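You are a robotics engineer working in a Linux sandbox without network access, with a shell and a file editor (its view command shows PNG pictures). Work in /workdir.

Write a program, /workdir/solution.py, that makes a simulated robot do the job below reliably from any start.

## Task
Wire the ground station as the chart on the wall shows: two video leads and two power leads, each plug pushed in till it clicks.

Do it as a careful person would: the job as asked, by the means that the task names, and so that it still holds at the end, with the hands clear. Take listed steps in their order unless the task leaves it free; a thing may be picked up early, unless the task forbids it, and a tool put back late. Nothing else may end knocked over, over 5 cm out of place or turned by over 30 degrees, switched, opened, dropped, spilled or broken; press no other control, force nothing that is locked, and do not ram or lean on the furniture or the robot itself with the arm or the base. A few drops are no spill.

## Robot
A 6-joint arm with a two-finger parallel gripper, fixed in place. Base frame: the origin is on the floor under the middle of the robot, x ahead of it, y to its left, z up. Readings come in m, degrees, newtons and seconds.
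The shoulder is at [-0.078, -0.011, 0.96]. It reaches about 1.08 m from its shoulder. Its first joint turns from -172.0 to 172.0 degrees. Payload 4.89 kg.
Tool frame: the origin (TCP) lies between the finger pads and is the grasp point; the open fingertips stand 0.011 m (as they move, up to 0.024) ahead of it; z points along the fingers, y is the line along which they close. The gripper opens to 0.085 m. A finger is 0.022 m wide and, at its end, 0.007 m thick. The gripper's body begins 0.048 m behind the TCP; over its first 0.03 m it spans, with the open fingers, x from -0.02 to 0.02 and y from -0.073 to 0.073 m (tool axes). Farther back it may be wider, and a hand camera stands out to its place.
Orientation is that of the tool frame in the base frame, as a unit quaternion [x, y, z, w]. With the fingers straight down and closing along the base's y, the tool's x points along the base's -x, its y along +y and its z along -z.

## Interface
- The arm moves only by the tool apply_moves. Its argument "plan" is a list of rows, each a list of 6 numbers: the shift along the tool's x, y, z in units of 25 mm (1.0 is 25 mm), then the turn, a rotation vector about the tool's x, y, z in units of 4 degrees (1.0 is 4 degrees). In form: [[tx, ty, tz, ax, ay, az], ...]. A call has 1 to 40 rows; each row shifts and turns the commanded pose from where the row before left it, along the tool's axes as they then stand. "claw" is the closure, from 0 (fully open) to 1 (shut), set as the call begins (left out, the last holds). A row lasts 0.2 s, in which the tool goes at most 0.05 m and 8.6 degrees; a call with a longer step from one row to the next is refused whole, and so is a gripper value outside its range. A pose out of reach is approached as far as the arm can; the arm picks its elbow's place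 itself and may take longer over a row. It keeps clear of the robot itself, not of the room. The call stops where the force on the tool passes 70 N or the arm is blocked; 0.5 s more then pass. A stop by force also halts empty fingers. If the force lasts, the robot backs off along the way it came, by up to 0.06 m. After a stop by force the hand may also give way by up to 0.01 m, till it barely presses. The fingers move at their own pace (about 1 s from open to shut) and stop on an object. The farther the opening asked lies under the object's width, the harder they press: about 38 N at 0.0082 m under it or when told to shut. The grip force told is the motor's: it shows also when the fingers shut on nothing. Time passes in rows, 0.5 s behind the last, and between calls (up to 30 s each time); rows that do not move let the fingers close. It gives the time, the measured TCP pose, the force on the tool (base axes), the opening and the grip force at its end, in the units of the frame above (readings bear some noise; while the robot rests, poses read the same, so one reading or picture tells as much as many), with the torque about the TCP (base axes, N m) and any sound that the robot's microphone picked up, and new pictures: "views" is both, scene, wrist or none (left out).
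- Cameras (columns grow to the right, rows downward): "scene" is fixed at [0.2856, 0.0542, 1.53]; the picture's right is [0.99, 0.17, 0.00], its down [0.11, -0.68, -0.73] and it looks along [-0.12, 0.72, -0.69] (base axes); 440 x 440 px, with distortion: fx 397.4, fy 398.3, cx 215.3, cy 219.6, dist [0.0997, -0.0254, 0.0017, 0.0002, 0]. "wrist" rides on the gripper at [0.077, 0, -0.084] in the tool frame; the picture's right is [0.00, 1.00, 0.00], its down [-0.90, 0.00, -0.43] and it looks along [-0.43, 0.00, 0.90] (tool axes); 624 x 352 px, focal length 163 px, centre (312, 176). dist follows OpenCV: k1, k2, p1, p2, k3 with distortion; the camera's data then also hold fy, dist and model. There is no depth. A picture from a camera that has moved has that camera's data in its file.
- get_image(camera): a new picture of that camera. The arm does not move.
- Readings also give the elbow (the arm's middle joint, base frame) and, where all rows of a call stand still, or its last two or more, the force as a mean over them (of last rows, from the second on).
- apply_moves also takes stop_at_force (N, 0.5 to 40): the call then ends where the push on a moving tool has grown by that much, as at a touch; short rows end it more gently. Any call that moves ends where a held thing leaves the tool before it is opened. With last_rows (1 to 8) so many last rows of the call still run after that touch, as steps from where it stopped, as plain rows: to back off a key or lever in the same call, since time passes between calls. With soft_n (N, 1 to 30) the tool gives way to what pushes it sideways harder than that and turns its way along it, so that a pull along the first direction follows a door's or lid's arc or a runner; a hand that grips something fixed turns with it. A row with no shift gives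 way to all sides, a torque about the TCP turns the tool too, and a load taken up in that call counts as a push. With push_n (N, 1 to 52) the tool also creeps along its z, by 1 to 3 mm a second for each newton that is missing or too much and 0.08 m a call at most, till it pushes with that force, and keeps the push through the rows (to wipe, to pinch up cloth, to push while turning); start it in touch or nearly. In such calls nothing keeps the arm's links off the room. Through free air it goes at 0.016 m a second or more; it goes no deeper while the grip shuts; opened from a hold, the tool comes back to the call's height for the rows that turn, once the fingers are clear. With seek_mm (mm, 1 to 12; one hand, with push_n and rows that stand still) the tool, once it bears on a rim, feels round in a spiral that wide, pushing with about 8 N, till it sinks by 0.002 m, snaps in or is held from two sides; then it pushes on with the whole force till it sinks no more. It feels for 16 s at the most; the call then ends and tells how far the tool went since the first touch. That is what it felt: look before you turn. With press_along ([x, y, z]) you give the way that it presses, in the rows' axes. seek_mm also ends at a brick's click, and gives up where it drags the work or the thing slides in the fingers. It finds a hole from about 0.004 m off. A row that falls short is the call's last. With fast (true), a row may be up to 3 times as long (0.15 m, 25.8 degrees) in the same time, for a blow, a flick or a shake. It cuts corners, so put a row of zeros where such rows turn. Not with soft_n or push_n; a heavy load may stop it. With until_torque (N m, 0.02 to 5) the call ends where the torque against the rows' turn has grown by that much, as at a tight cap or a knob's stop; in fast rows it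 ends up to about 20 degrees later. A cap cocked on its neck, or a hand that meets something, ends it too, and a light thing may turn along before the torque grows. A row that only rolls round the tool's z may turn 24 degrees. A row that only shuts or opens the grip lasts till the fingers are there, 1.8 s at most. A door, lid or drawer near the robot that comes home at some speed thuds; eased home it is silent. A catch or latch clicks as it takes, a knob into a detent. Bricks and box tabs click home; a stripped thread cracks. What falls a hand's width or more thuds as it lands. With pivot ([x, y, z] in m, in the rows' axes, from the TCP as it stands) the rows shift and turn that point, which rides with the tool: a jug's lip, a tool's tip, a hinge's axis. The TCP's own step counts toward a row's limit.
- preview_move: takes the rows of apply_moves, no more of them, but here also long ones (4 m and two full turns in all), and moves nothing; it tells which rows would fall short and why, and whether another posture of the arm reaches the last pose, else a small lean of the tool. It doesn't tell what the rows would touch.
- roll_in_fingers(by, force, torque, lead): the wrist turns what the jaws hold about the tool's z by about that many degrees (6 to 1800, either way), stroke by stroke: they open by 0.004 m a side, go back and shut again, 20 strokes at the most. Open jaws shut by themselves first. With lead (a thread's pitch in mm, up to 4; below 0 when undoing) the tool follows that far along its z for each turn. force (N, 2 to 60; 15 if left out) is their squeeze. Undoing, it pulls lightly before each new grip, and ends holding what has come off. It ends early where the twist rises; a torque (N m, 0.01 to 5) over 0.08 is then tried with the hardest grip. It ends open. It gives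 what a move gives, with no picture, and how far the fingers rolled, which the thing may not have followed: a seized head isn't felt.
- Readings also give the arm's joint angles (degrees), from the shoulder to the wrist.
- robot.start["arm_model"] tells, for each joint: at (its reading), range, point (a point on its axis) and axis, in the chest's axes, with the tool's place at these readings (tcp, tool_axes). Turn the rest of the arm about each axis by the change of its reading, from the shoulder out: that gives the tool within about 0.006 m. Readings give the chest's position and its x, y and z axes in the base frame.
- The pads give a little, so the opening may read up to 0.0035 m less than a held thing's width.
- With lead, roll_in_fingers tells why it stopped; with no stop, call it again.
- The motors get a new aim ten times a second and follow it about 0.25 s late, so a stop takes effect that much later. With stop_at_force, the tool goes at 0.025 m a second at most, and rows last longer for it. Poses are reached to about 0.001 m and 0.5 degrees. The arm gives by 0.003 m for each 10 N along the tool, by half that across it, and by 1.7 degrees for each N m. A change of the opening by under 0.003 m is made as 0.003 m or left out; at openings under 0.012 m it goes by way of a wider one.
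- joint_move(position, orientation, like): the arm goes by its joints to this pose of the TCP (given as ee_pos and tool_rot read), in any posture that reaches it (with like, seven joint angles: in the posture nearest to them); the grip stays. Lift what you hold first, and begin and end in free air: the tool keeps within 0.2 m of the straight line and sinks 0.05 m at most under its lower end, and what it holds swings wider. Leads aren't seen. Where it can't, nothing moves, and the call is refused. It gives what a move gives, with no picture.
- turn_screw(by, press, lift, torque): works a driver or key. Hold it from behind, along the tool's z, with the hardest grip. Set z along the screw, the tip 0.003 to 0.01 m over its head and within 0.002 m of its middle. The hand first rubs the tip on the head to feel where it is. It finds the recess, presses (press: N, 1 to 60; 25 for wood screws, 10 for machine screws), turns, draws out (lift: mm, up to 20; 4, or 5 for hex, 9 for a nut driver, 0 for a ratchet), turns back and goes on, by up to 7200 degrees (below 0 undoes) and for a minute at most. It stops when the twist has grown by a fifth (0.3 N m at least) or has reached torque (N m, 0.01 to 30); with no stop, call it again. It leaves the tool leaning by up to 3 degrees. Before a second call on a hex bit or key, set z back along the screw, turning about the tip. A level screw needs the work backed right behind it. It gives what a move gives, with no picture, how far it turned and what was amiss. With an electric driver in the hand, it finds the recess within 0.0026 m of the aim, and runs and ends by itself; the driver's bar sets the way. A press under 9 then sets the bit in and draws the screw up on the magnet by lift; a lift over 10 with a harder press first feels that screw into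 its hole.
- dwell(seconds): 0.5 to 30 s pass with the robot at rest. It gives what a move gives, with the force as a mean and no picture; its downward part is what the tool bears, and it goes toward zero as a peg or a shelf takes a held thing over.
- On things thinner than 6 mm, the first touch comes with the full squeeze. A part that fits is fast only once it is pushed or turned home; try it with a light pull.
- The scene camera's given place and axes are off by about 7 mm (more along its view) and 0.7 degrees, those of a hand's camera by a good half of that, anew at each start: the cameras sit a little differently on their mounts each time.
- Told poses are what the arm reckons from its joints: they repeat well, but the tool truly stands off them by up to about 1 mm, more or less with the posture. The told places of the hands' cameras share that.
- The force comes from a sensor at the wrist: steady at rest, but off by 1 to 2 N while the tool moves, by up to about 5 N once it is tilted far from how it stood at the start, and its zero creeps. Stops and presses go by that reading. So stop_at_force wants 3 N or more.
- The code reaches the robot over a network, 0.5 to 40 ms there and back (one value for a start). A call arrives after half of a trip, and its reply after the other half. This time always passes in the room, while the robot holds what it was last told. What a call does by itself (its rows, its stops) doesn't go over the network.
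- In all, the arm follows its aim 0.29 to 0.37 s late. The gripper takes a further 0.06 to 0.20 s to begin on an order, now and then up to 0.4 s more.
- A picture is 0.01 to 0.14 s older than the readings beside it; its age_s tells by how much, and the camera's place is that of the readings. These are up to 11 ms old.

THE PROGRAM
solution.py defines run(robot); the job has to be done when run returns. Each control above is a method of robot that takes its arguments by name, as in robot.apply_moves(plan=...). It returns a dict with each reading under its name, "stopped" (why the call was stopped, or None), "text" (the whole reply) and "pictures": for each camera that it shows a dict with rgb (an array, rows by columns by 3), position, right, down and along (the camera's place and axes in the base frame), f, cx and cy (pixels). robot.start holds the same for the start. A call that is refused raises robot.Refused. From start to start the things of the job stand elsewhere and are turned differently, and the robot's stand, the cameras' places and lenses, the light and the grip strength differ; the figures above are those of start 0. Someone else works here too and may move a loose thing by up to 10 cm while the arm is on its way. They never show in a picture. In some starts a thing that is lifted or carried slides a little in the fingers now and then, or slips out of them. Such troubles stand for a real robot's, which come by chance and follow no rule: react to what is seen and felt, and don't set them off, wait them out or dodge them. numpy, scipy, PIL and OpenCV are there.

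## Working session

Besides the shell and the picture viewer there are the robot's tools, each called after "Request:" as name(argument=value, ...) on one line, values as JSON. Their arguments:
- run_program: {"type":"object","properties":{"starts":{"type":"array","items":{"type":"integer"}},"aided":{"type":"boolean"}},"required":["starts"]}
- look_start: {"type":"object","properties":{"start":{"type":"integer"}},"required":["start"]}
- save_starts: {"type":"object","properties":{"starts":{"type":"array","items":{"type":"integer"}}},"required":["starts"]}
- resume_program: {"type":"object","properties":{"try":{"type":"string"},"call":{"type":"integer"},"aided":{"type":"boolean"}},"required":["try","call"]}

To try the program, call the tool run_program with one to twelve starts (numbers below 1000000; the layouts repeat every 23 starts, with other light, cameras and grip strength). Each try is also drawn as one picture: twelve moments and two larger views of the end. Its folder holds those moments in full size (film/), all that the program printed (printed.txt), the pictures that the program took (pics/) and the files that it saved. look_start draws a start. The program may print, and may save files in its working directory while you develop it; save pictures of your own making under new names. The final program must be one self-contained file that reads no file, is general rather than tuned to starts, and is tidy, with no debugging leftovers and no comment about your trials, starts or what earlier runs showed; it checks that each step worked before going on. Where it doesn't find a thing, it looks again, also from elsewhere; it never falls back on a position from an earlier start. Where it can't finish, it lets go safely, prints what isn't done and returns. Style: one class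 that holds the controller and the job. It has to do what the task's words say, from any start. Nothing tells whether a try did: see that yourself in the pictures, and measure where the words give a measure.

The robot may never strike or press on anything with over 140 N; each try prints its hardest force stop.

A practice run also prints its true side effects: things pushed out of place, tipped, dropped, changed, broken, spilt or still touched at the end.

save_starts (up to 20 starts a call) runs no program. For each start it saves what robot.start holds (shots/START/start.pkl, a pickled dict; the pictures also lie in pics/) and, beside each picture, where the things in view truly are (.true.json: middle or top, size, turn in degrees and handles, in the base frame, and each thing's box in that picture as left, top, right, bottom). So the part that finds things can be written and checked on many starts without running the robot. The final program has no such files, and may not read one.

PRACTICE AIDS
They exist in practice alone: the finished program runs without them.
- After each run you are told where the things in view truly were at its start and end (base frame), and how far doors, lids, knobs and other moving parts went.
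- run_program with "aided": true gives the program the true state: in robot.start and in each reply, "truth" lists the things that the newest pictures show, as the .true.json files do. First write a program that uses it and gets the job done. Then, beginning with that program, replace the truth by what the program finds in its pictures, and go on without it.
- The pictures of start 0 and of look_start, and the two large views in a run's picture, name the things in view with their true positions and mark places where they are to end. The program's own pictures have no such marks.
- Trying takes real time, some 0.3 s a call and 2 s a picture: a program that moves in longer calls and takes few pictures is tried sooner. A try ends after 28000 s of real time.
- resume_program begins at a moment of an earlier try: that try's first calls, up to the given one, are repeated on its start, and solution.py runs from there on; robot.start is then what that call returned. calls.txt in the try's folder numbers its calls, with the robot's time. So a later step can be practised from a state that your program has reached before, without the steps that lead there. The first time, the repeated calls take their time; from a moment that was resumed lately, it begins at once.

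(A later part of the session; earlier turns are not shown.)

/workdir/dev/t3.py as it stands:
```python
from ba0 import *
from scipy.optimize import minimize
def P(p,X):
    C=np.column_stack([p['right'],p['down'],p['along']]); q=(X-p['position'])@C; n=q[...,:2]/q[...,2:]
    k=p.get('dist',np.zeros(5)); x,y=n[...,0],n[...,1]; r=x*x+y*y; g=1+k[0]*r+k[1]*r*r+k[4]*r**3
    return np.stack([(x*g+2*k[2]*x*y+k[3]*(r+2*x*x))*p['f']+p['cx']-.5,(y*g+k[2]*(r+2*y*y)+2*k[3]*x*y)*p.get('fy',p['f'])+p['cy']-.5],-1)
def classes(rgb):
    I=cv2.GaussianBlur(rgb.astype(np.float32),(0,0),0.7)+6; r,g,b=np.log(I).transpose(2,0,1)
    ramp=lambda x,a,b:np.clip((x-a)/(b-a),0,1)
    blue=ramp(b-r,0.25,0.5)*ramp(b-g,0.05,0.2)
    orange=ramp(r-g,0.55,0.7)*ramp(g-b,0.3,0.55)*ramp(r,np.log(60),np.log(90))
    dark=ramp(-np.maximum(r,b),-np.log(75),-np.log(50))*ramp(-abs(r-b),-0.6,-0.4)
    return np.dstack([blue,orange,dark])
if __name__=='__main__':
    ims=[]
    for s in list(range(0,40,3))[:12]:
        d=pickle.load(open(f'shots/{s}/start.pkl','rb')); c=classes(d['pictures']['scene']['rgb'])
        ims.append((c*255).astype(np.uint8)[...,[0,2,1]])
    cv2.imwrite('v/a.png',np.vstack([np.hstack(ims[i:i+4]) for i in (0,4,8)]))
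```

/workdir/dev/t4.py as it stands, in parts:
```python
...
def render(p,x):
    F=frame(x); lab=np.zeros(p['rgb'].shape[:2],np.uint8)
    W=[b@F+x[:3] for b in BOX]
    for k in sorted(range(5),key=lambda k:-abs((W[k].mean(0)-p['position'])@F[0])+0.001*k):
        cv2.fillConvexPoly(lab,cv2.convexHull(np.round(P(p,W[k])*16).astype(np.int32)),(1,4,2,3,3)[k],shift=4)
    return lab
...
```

View /workdir/v/a.png

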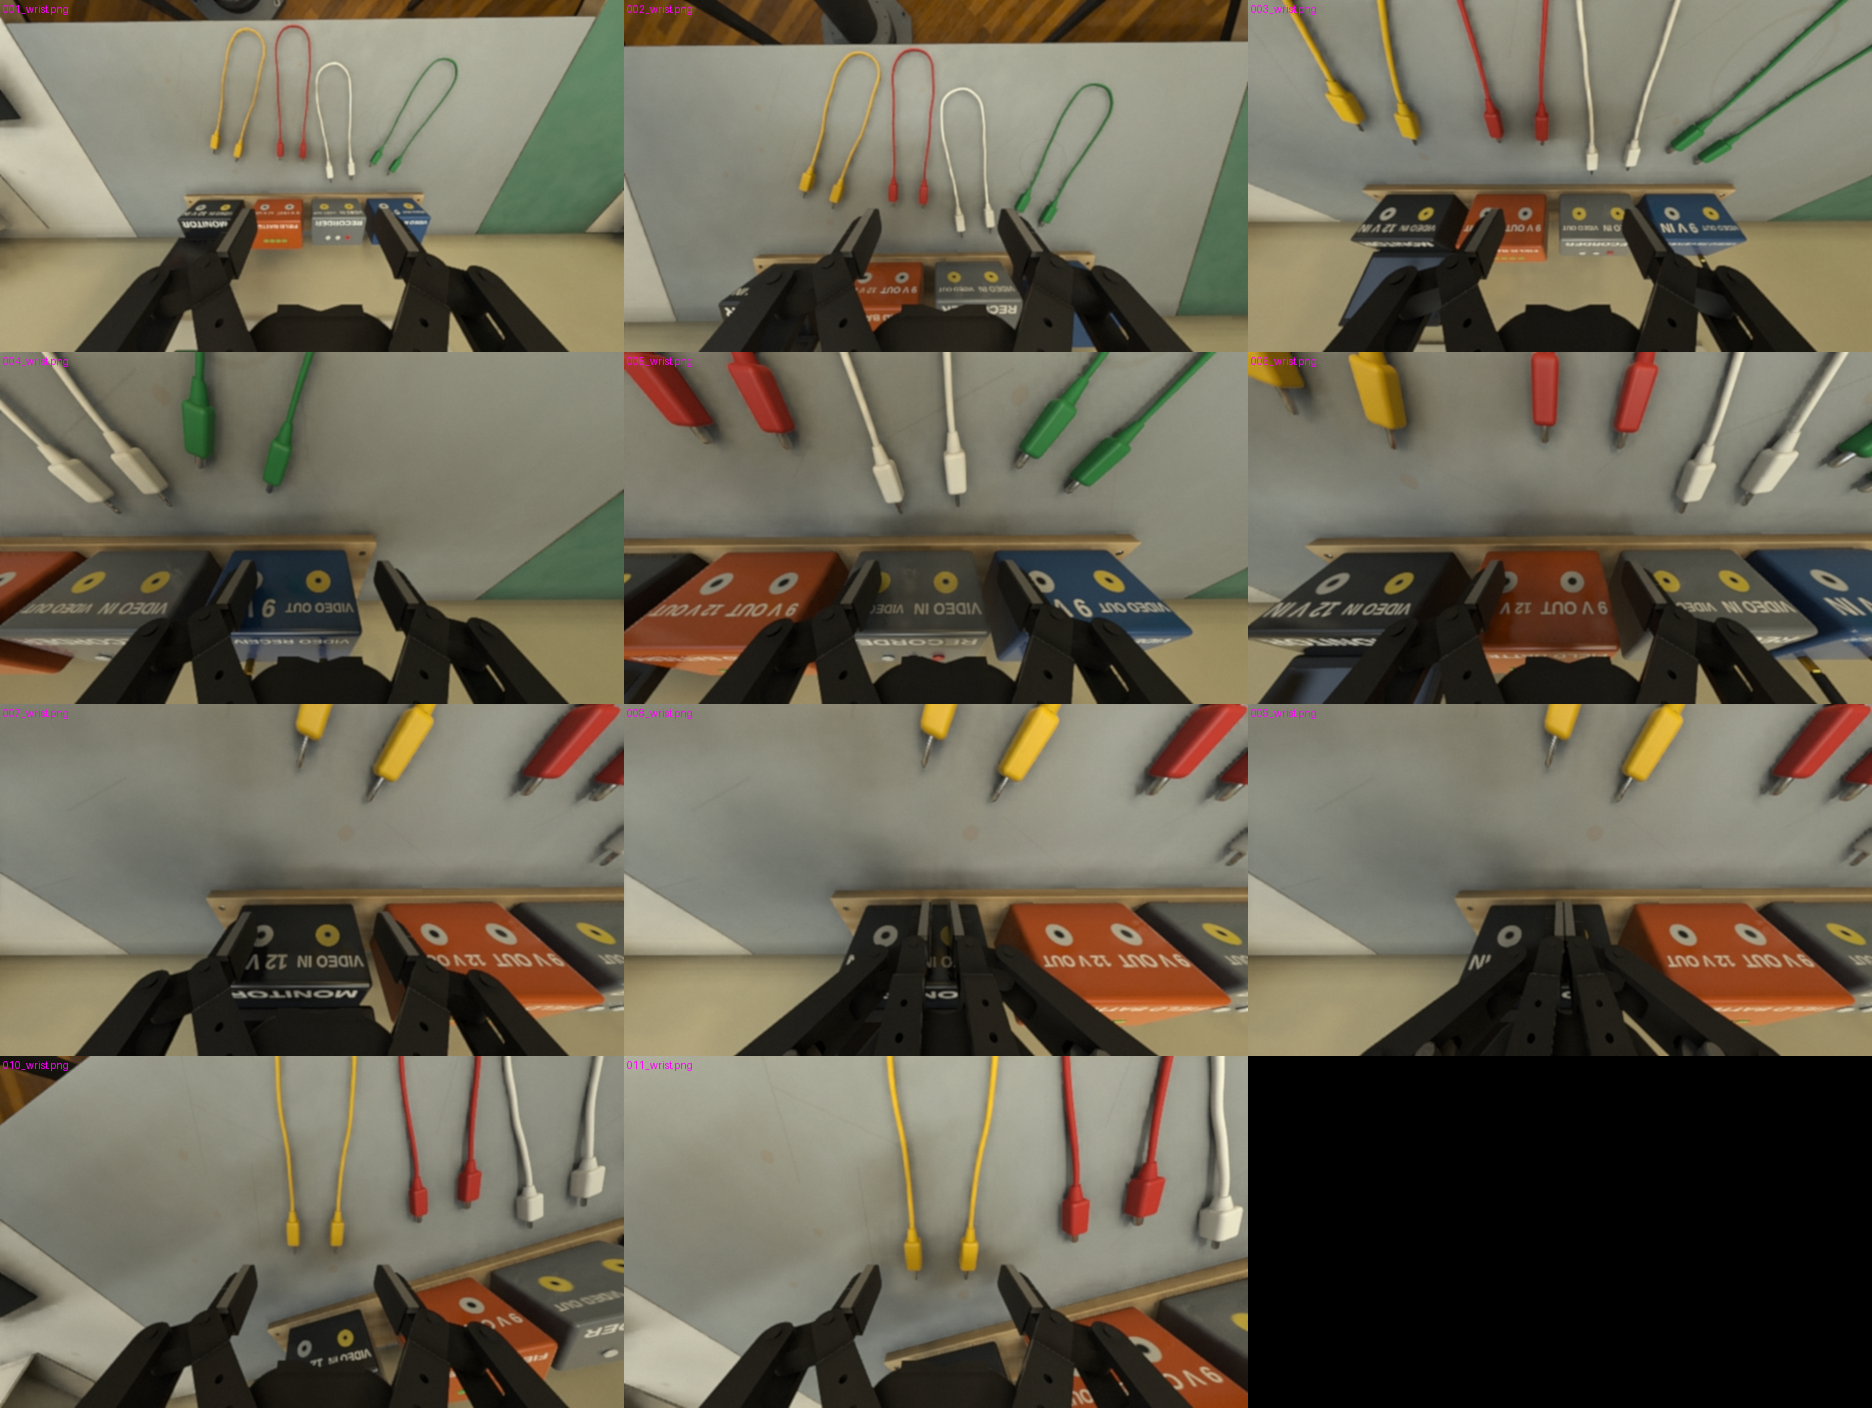

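View /workdir/v/b.png

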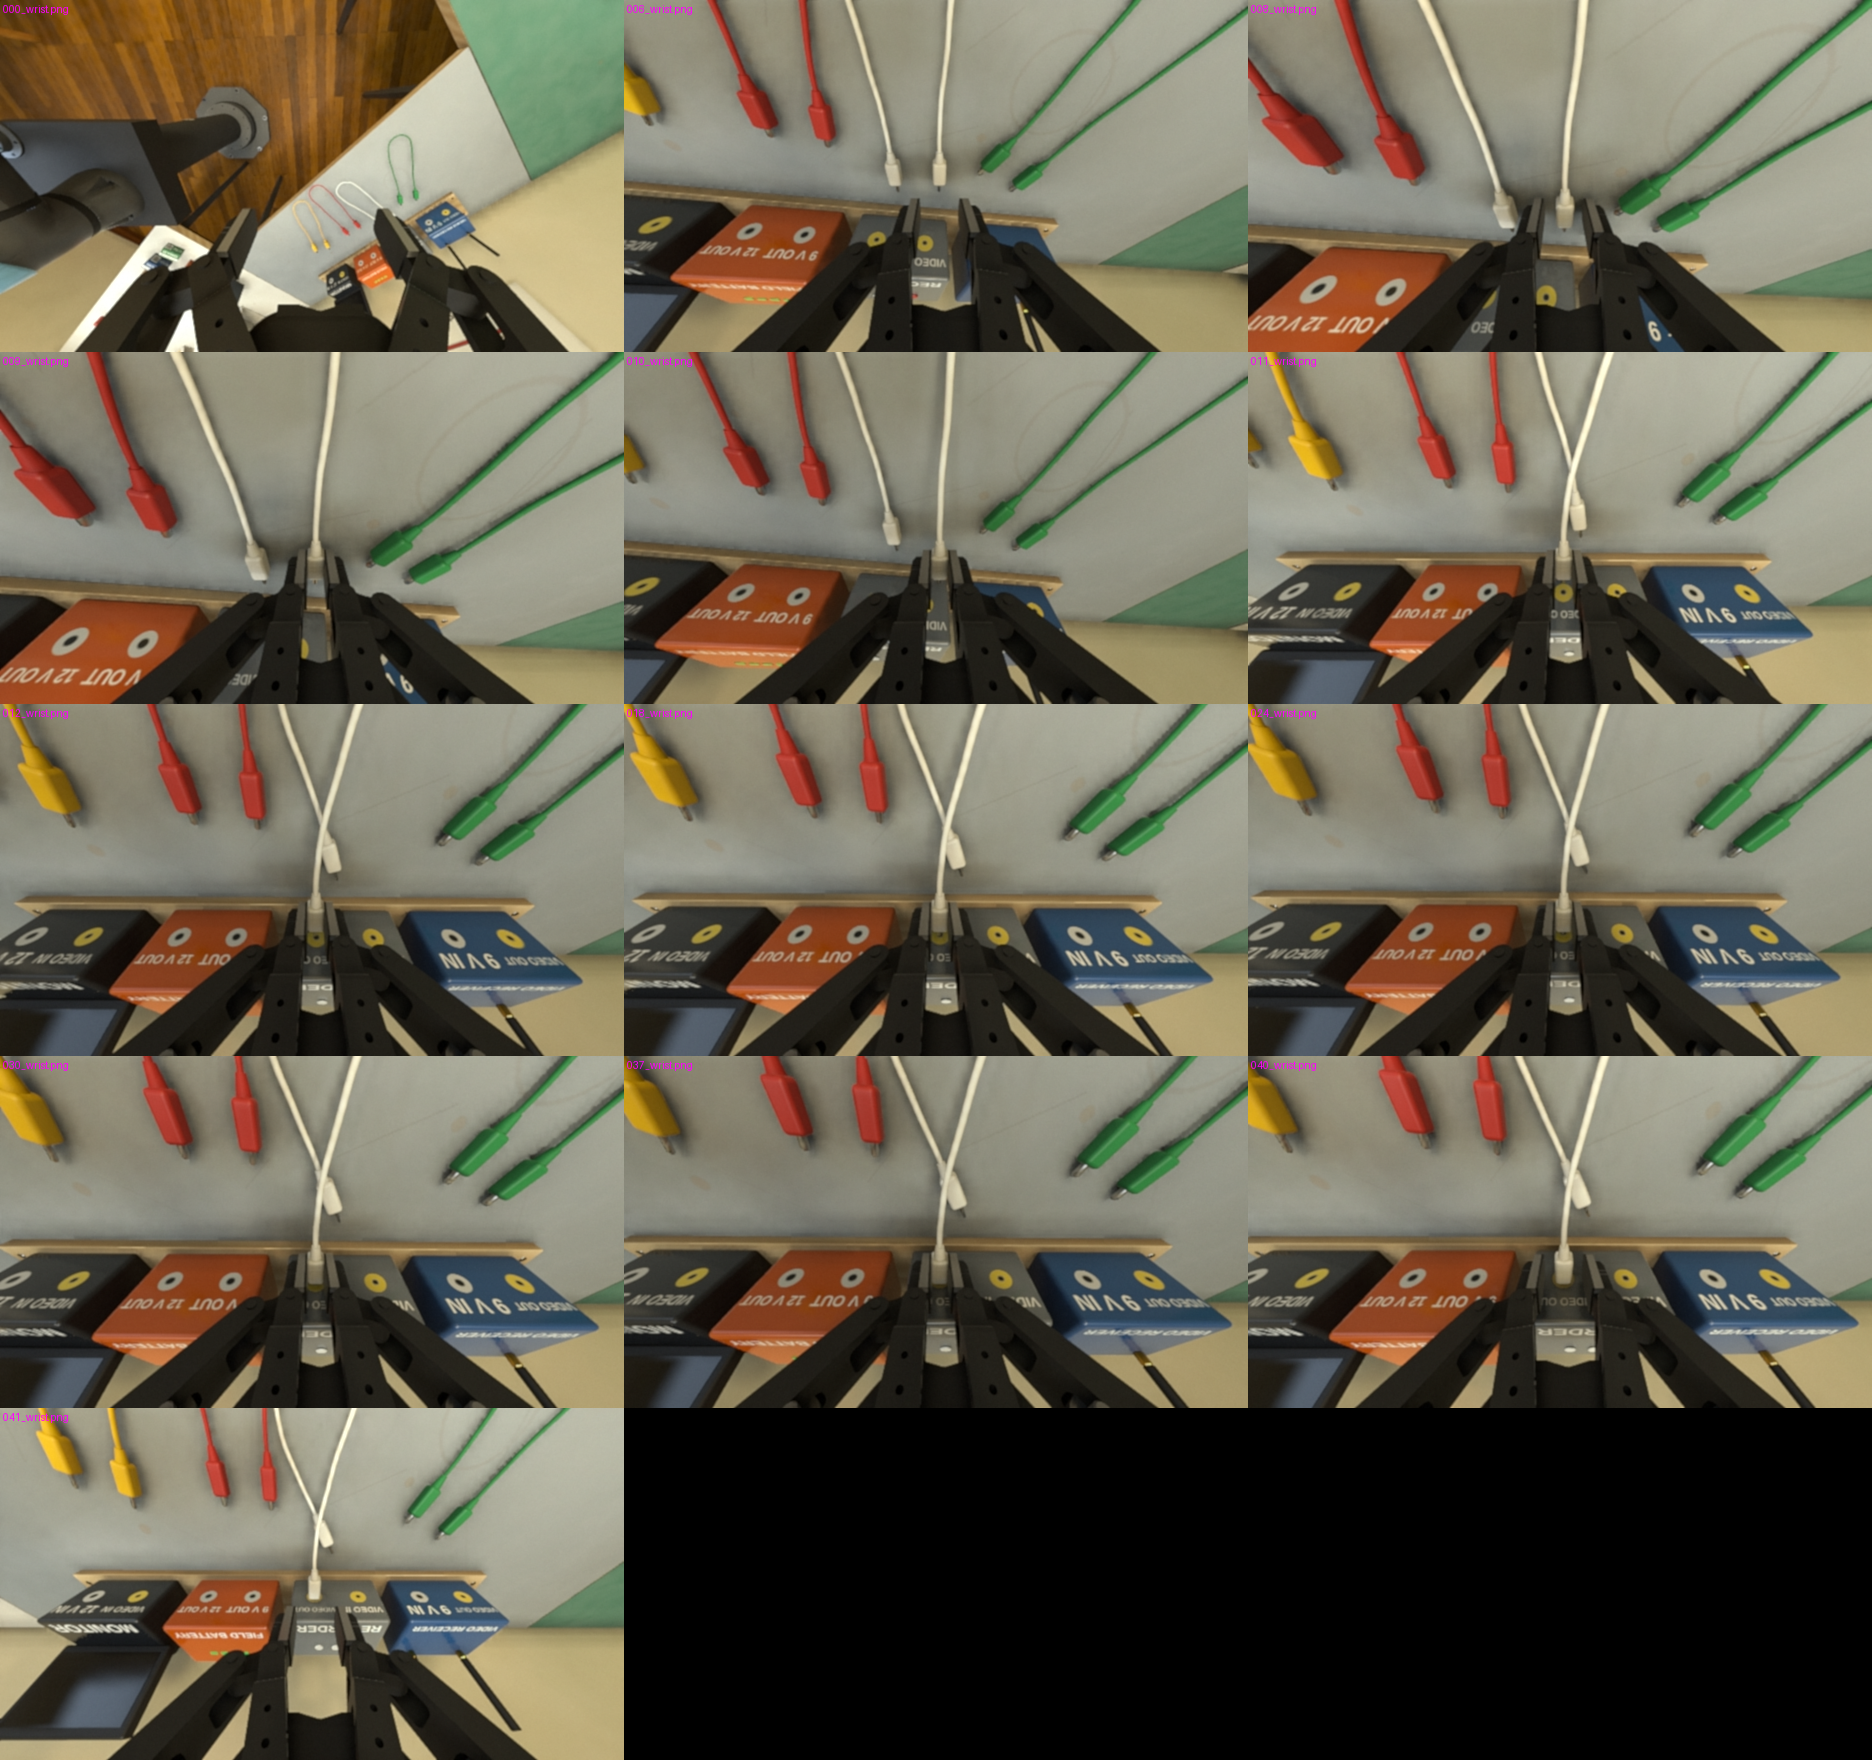

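View /workdir/v/c.png

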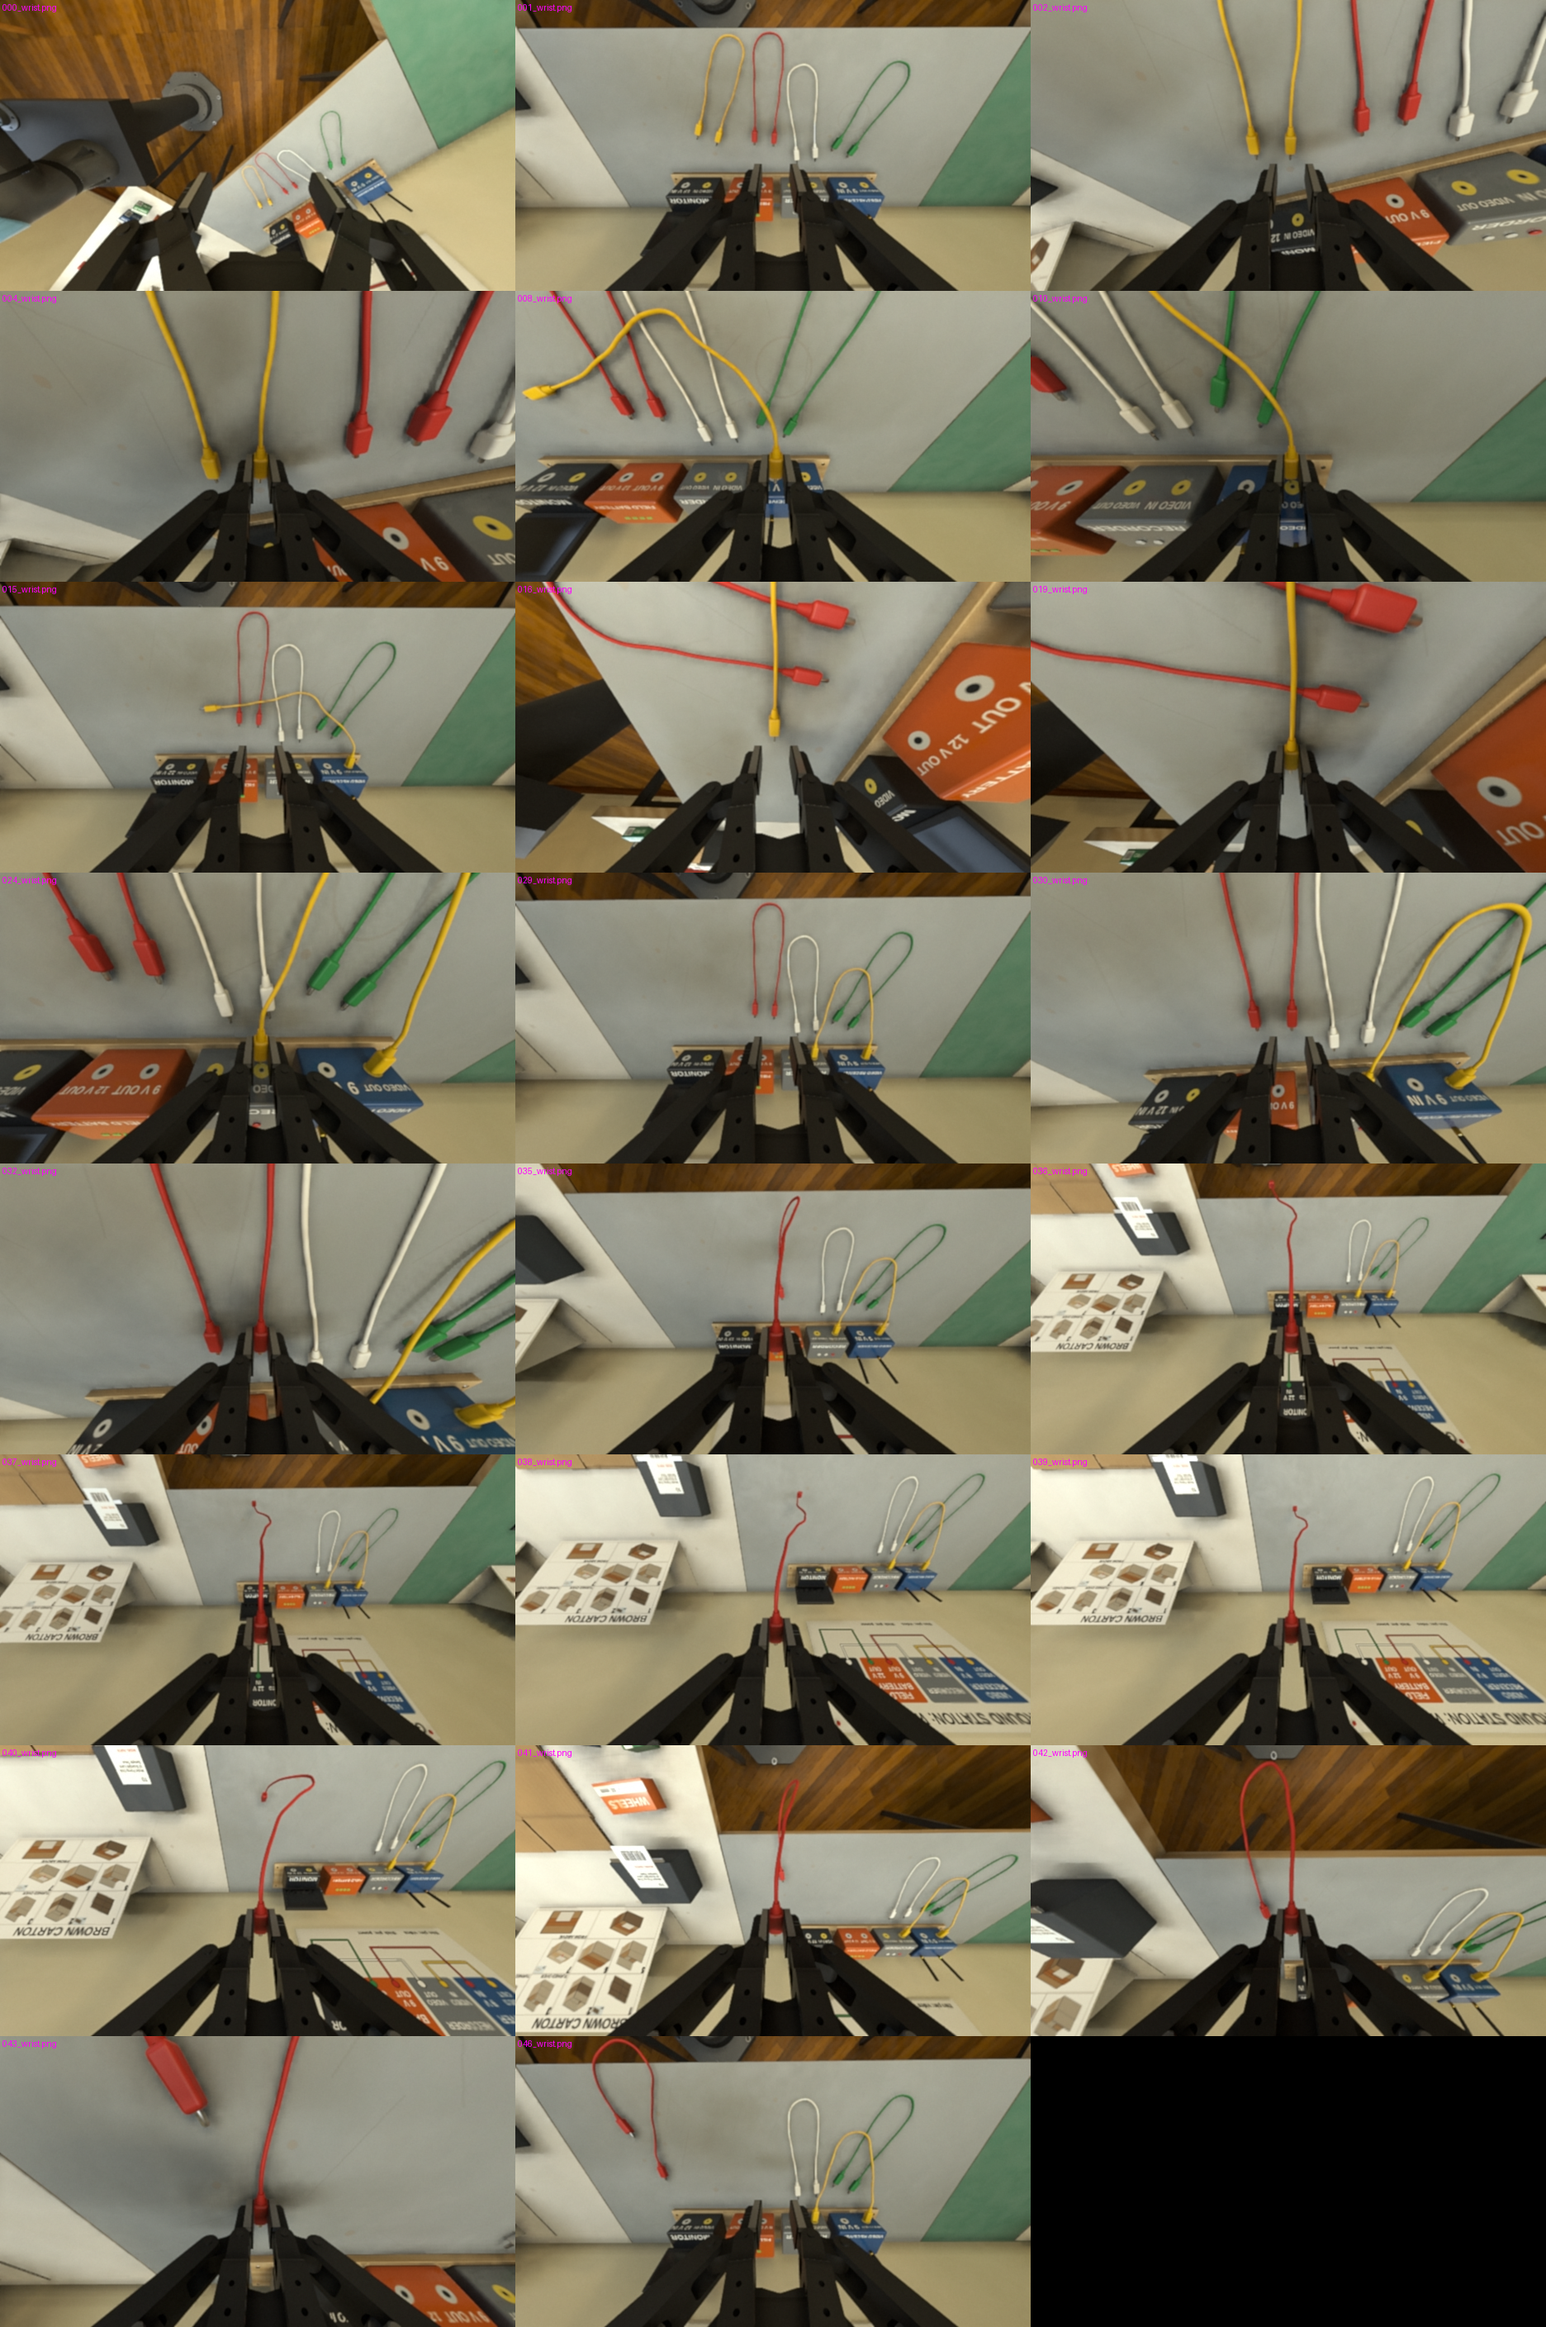

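```bash
cd /workdir; cat > dev/t5.py <<'E'
from t4 import *
import time
st=pickle.load(open('dev/st.pkl','rb'))
for s in range(40):
    d=pickle.load(open(f'shots/{s}/start.pkl','rb')); w=d['pictures']['wrist']; p=d['pictures']['scene']
    c=classes(p['rgb']); blobs=[]
    for k in (0,1):
        m=cv2.morphologyEx((c[...,k]>0.5).astype(np.uint8),cv2.MORPH_CLOSE,np.ones((7,7)))
        n,l,stt,ce=cv2.connectedComponentsWithStats(m)
        blobs.append([(ce[i],l==i) for i in np.argsort(-stt[1:,4])[:3]+1 if stt[i,4]>80])
    out=[]
    for (a,ma),(b,mb) in itertools.product(*blobs):
        r=ray(p,[a+.5,b+.5])
        if (r[:,2]>-0.1).any(): continue
        r=r/-r[:,2:]; h=0.25/np.linalg.norm(r[0]-r[1]); A,B=p['position']+r*h; u=(B-A)/.25; n=np.cross(Z,u)
        if n@A<0: continue
        x=np.r_[A-u*.026-n*.025-Z*.065,np.arctan2(n[1],n[0])]
        lab=render(p,x); iou=lambda a,b:(a&b).sum()/max(1,(a|b).sum())
        sc=(iou(lab==1,ma),iou(lab==2,mb),c[...,2][lab==3].mean() if (lab==3).any() else 0)
        out.append((round(float(np.mean(sc)),2),round(float(x[2]),3),round(float(np.degrees(x[3]))),round(float(np.linalg.norm(x[:2]-st[s][:2])),2)))
    print(s,w['rgb'].shape,round(w['f'],1),w['cx'],w['cy'],'dist' in w,p['rgb'].shape,round(p['f']),np.round(d['ee_pos'],2),sorted(out)[::-1])
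print(d.keys()); print(w.keys())
E
cd /workdir; python3 dev/t5.py
```

```text
0 (352, 624, 3) 162.9 312.0 176.0 False (440, 440, 3) 397 [-0.12  0.55  1.04] [(0.68, 0.743, 43, 0.01), (0.51, 0.957, 47, 0.24), (0.2, 1.138, 143, 0.52), (0.09, 1.258, 6, 0.42)]
1 (352, 624, 3) 162.9 312.0 176.0 False (440, 440, 3) 566 [0.45 0.33 1.05] [(0.6, 0.747, 45, 0.06), (0.38, 0.865, 43, 0.25), (0.1, 1.368, 79, 0.5)]
2 (352, 624, 3) 162.9 312.0 176.0 False (440, 440, 3) 501 [0.11 0.46 1.12] [(0.79, 0.705, 46, 0.01), (0.35, 0.811, 69, 0.53), (0.31, 1.109, 4, 0.19), (0.15, 1.177, 144, 0.71), (0.05, 1.201, -2, 0.48), (0.02, 1.265, -11, 0.56)]
3 (352, 624, 3) 162.9 312.0 176.0 False (440, 440, 3) 588 [0.38 0.4  1.1 ] [(0.53, 0.734, 45, 0.04), (0.3, 0.862, 45, 0.3), (0.06, 1.502, 76, 0.79)]
4 (352, 624, 3) 162.9 312.0 176.0 False (440, 440, 3) 588 [-0.09  0.51  1.08] [(0.78, 0.732, 45, 0.0), (0.51, 0.971, 45, 0.28), (0.08, 1.358, 1, 0.74)]
5 (352, 624, 3) 162.9 312.0 176.0 False (440, 440, 3) 588 [0.25 0.54 1.05] [(0.56, 0.768, 45, 0.2), (0.32, 0.858, 43, 0.37), (0.04, 1.425, 77, 1.15)]
6 (352, 624, 3) 162.9 312.0 176.0 False (440, 440, 3) 379 [0.51 0.4  1.08] [(0.56, 0.752, 46, 0.05), (0.47, 0.922, 42, 0.22), (0.1, 1.234, 81, 0.38), (0.03, 1.358, 7, 0.36), (0.01, 1.36, 29, 0.46)]
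7 (352, 624, 3) 162.9 312.0 176.0 False (440, 440, 3) 403 [0.08 0.44 1.08] [(0.69, 0.736, 44, 0.03), (0.54, 0.954, 43, 0.24), (0.12, 1.256, 89, 0.48)]
8 (352, 624, 3) 162.9 312.0 176.0 False (440, 440, 3) 574 [-0.01  0.47  1.12] [(0.6, 0.755, 45, 0.06), (0.41, 0.891, 43, 0.26), (0.1, 1.377, 81, 0.56)]
9 (352, 624, 3) 162.9 312.0 176.0 False (440, 440, 3) 406 [0.38 0.46 1.07] [(0.63, 0.746, 44, 0.07), (0.42, 0.986, 45, 0.19), (0.07, 1.214, 81, 0.58), (0.01, 1.227, 28, 0.59)]
10 (352, 624, 3) 162.9 312.0 176.0 False (440, 440, 3) 403 [0.17 0.46 1.05] [(0.71, 0.734, 44, 0.03), (0.58, 0.96, 42, 0.24), (0.11, 1.254, 89, 0.51)]
11 (352, 624, 3) 162.9 312.0 176.0 False (440, 440, 3) 430 [0.15 0.53 1.11] [(0.7, 0.748, 46, 0.07), (0.53, 1.0, 44, 0.23), (0.08, 1.212, 91, 0.71)]
12 (352, 624, 3) 162.9 312.0 176.0 False (440, 440, 3) 400 [0.16 0.56 1.05] [(0.63, 0.705, 47, 0.01), (0.46, 0.948, 48, 0.22), (0.02, 1.228, 17, 0.49)]
13 (352, 624, 3) 162.9 312.0 176.0 False (440, 440, 3) 588 [0.26 0.47 1.1 ] [(0.7, 0.736, 46, 0.07), (0.52, 0.928, 46, 0.27), (0.1, 1.347, 89, 0.76)]
14 (352, 624, 3) 162.9 312.0 176.0 False (440, 440, 3) 398 [-0.18  0.45  1.03] [(0.74, 0.72, 46, 0.02), (0.53, 0.977, 47, 0.27), (0.02, 1.228, -1, 0.59)]
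15 (352, 624, 3) 162.9 312.0 176.0 False (440, 440, 3) 413 [0.22 0.48 1.11] [(0.64, 0.741, 45, 0.07), (0.48, 0.995, 47, 0.2), (0.08, 1.201, 91, 0.66)]
16 (352, 624, 3) 162.9 312.0 176.0 False (440, 440, 3) 361 [0.53 0.19 1.07] [(0.63, 0.741, 42, 0.01), (0.53, 0.937, 44, 0.21), (0.14, 1.244, 88, 0.31)]
17 (352, 624, 3) 162.9 312.0 176.0 False (440, 440, 3) 383 [0.44 0.18 1.02] [(0.68, 0.744, 46, 0.05), (0.51, 0.995, 45, 0.22), (0.08, 1.213, 93, 0.62), (0.03, 1.144, 13, 0.53)]
18 (352, 624, 3) 162.9 312.0 176.0 False (440, 440, 3) 388 [0.45 0.38 1.04] [(0.67, 0.731, 44, 0.05), (0.55, 0.972, 43, 0.24), (0.09, 1.209, 88, 0.56), (0.02, 1.232, 29, 0.58)]
19 (352, 624, 3) 162.9 312.0 176.0 False (440, 440, 3) 390 [-0.08  0.6   1.08] [(0.5, 0.723, 52, 0.04), (0.35, 1.002, 41, 0.13), (0.09, 1.251, 8, 0.46), (0.03, 1.317, 56, 0.53), (0.01, 1.343, 36, 0.59)]
20 (352, 624, 3) 162.9 312.0 176.0 False (440, 440, 3) 588 [0.15 0.41 1.03] [(0.6, 0.727, 46, 0.01), (0.42, 0.884, 48, 0.39), (0.05, 1.326, 17, 0.74)]
21 (352, 624, 3) 162.9 312.0 176.0 False (440, 440, 3) 388 [0.49 0.38 1.02] [(0.69, 0.749, 46, 0.03), (0.61, 0.957, 43, 0.23), (0.14, 1.253, 89, 0.4), (0.03, 1.272, 13, 0.39)]
22 (352, 624, 3) 162.9 312.0 176.0 False (440, 440, 3) 397 [0.32 0.43 1.07] [(0.64, 0.753, 45, 0.05), (0.43, 0.999, 45, 0.21), (0.08, 1.219, 83, 0.55), (0.02, 1.233, 29, 0.56)]
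23 (352, 624, 3) 162.9 312.0 176.0 False (440, 440, 3) 388 [-0.19  0.52  1.1 ] [(0.68, 0.739, 43, 0.02), (0.49, 0.945, 45, 0.19), (0.24, 1.069, 129, 0.36), (0.12, 1.272, 7, 0.32)]
24 (352, 624, 3) 162.9 312.0 176.0 False (440, 440, 3) 390 [-0.12  0.56  1.07] [(0.69, 0.715, 44, 0.01), (0.5, 0.933, 47, 0.24), (0.2, 1.131, 139, 0.51), (0.09, 1.255, 5, 0.4), (0.07, 1.112, -6, 0.42), (0.01, 1.323, -7, 0.52)]
25 (352, 624, 3) 162.9 312.0 176.0 False (440, 440, 3) 588 [0.35 0.34 1.03] [(0.66, 0.764, 46, 0.11), (0.45, 0.904, 45, 0.34), (0.08, 1.462, 90, 1.06)]
26 (352, 624, 3) 162.9 312.0 176.0 False (440, 440, 3) 416 [0.14 0.49 1.03] [(0.59, 0.741, 44, 0.08), (0.46, 0.974, 45, 0.18), (0.08, 1.23, 79, 0.57), (0.02, 1.263, 30, 0.61)]
27 (352, 624, 3) 162.9 312.0 176.0 False (440, 440, 3) 484 [-0.19  0.45  1.02] [(0.76, 0.717, 44, 0.01), (0.58, 0.959, 44, 0.22), (0.19, 1.178, 138, 0.6), (0.11, 1.278, 1, 0.46)]
28 (352, 624, 3) 162.9 312.0 176.0 False (440, 440, 3) 586 [0.49 0.31 1.1 ] [(0.7, 0.752, 47, 0.09), (0.49, 0.941, 43, 0.3), (0.08, 1.321, 89, 0.83)]
29 (352, 624, 3) 162.9 312.0 176.0 False (440, 440, 3) 568 [0.17 0.4  1.05] [(0.69, 0.76, 45, 0.01), (0.49, 0.924, 45, 0.25), (0.12, 1.4, 83, 0.48)]
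30 (352, 624, 3) 162.9 312.0 176.0 False (440, 440, 3) 491 [0.01 0.48 1.02] [(0.65, 0.752, 46, 0.06), (0.46, 0.989, 45, 0.21), (0.09, 1.222, 87, 0.59)]
31 (352, 624, 3) 162.9 312.0 176.0 False (440, 440, 3) 389 [0.1  0.47 1.03] [(0.67, 0.746, 44, 0.04), (0.5, 0.962, 45, 0.2), (0.12, 1.255, 87, 0.43)]
32 (352, 624, 3) 162.9 312.0 176.0 False (440, 440, 3) 408 [0.35 0.43 1.08] [(0.61, 0.735, 44, 0.02), (0.46, 0.979, 48, 0.23), (0.1, 1.232, 93, 0.55)]
33 (352, 624, 3) 162.9 312.0 176.0 False (440, 440, 3) 388 [0.3  0.32 1.03] [(0.62, 0.766, 45, 0.07), (0.43, 1.019, 47, 0.18), (0.08, 1.219, 86, 0.58), (0.04, 1.225, 30, 0.59)]
34 (352, 624, 3) 162.9 312.0 176.0 False (440, 440, 3) 438 [-0.18  0.54  1.05] [(0.64, 0.697, 46, 0.0), (0.45, 0.912, 44, 0.24), (0.16, 1.146, 126, 0.46), (0.12, 1.276, 1, 0.34)]
35 (352, 624, 3) 162.9 312.0 176.0 False (440, 440, 3) 332 [0.54 0.14 1.07] [(0.64, 0.741, 46, 0.02), (0.51, 0.92, 42, 0.25), (0.12, 1.24, 88, 0.35)]
36 (352, 624, 3) 162.9 312.0 176.0 False (440, 440, 3) 384 [0.38 0.44 1.12] [(0.56, 0.752, 43, 0.02), (0.42, 0.942, 42, 0.22), (0.11, 1.249, 84, 0.34)]
37 (352, 624, 3) 162.9 312.0 176.0 False (440, 440, 3) 393 [0.32 0.52 1.09] [(0.49, 0.76, 46, 0.11), (0.33, 0.967, 44, 0.16), (0.06, 1.209, 73, 0.53)]
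38 (352, 624, 3) 162.9 312.0 176.0 False (440, 440, 3) 586 [0.13 0.43 1.02] [(0.61, 0.76, 45, 0.03), (0.42, 0.897, 42, 0.33), (0.09, 1.374, 79, 0.59)]
39 (352, 624, 3) 162.9 312.0 176.0 False (440, 440, 3) 380 [0.41 0.26 1.1 ] [(0.56, 0.75, 45, 0.05), (0.47, 0.928, 42, 0.21), (0.11, 1.24, 81, 0.37)]
dict_keys(['stopped', 'text', 'clock', 'ee_pos', 'tool_rot', 'force', 'torque', 'gripper_width', 'finger_force', 'joint angles', 'elbow', 'chest position', 'chest axes', 'pictures', 'arm_model'])
dict_keys(['position', 'right', 'down', 'along', 'f', 'cx', 'cy', 'age_s', 'rgb'])
```

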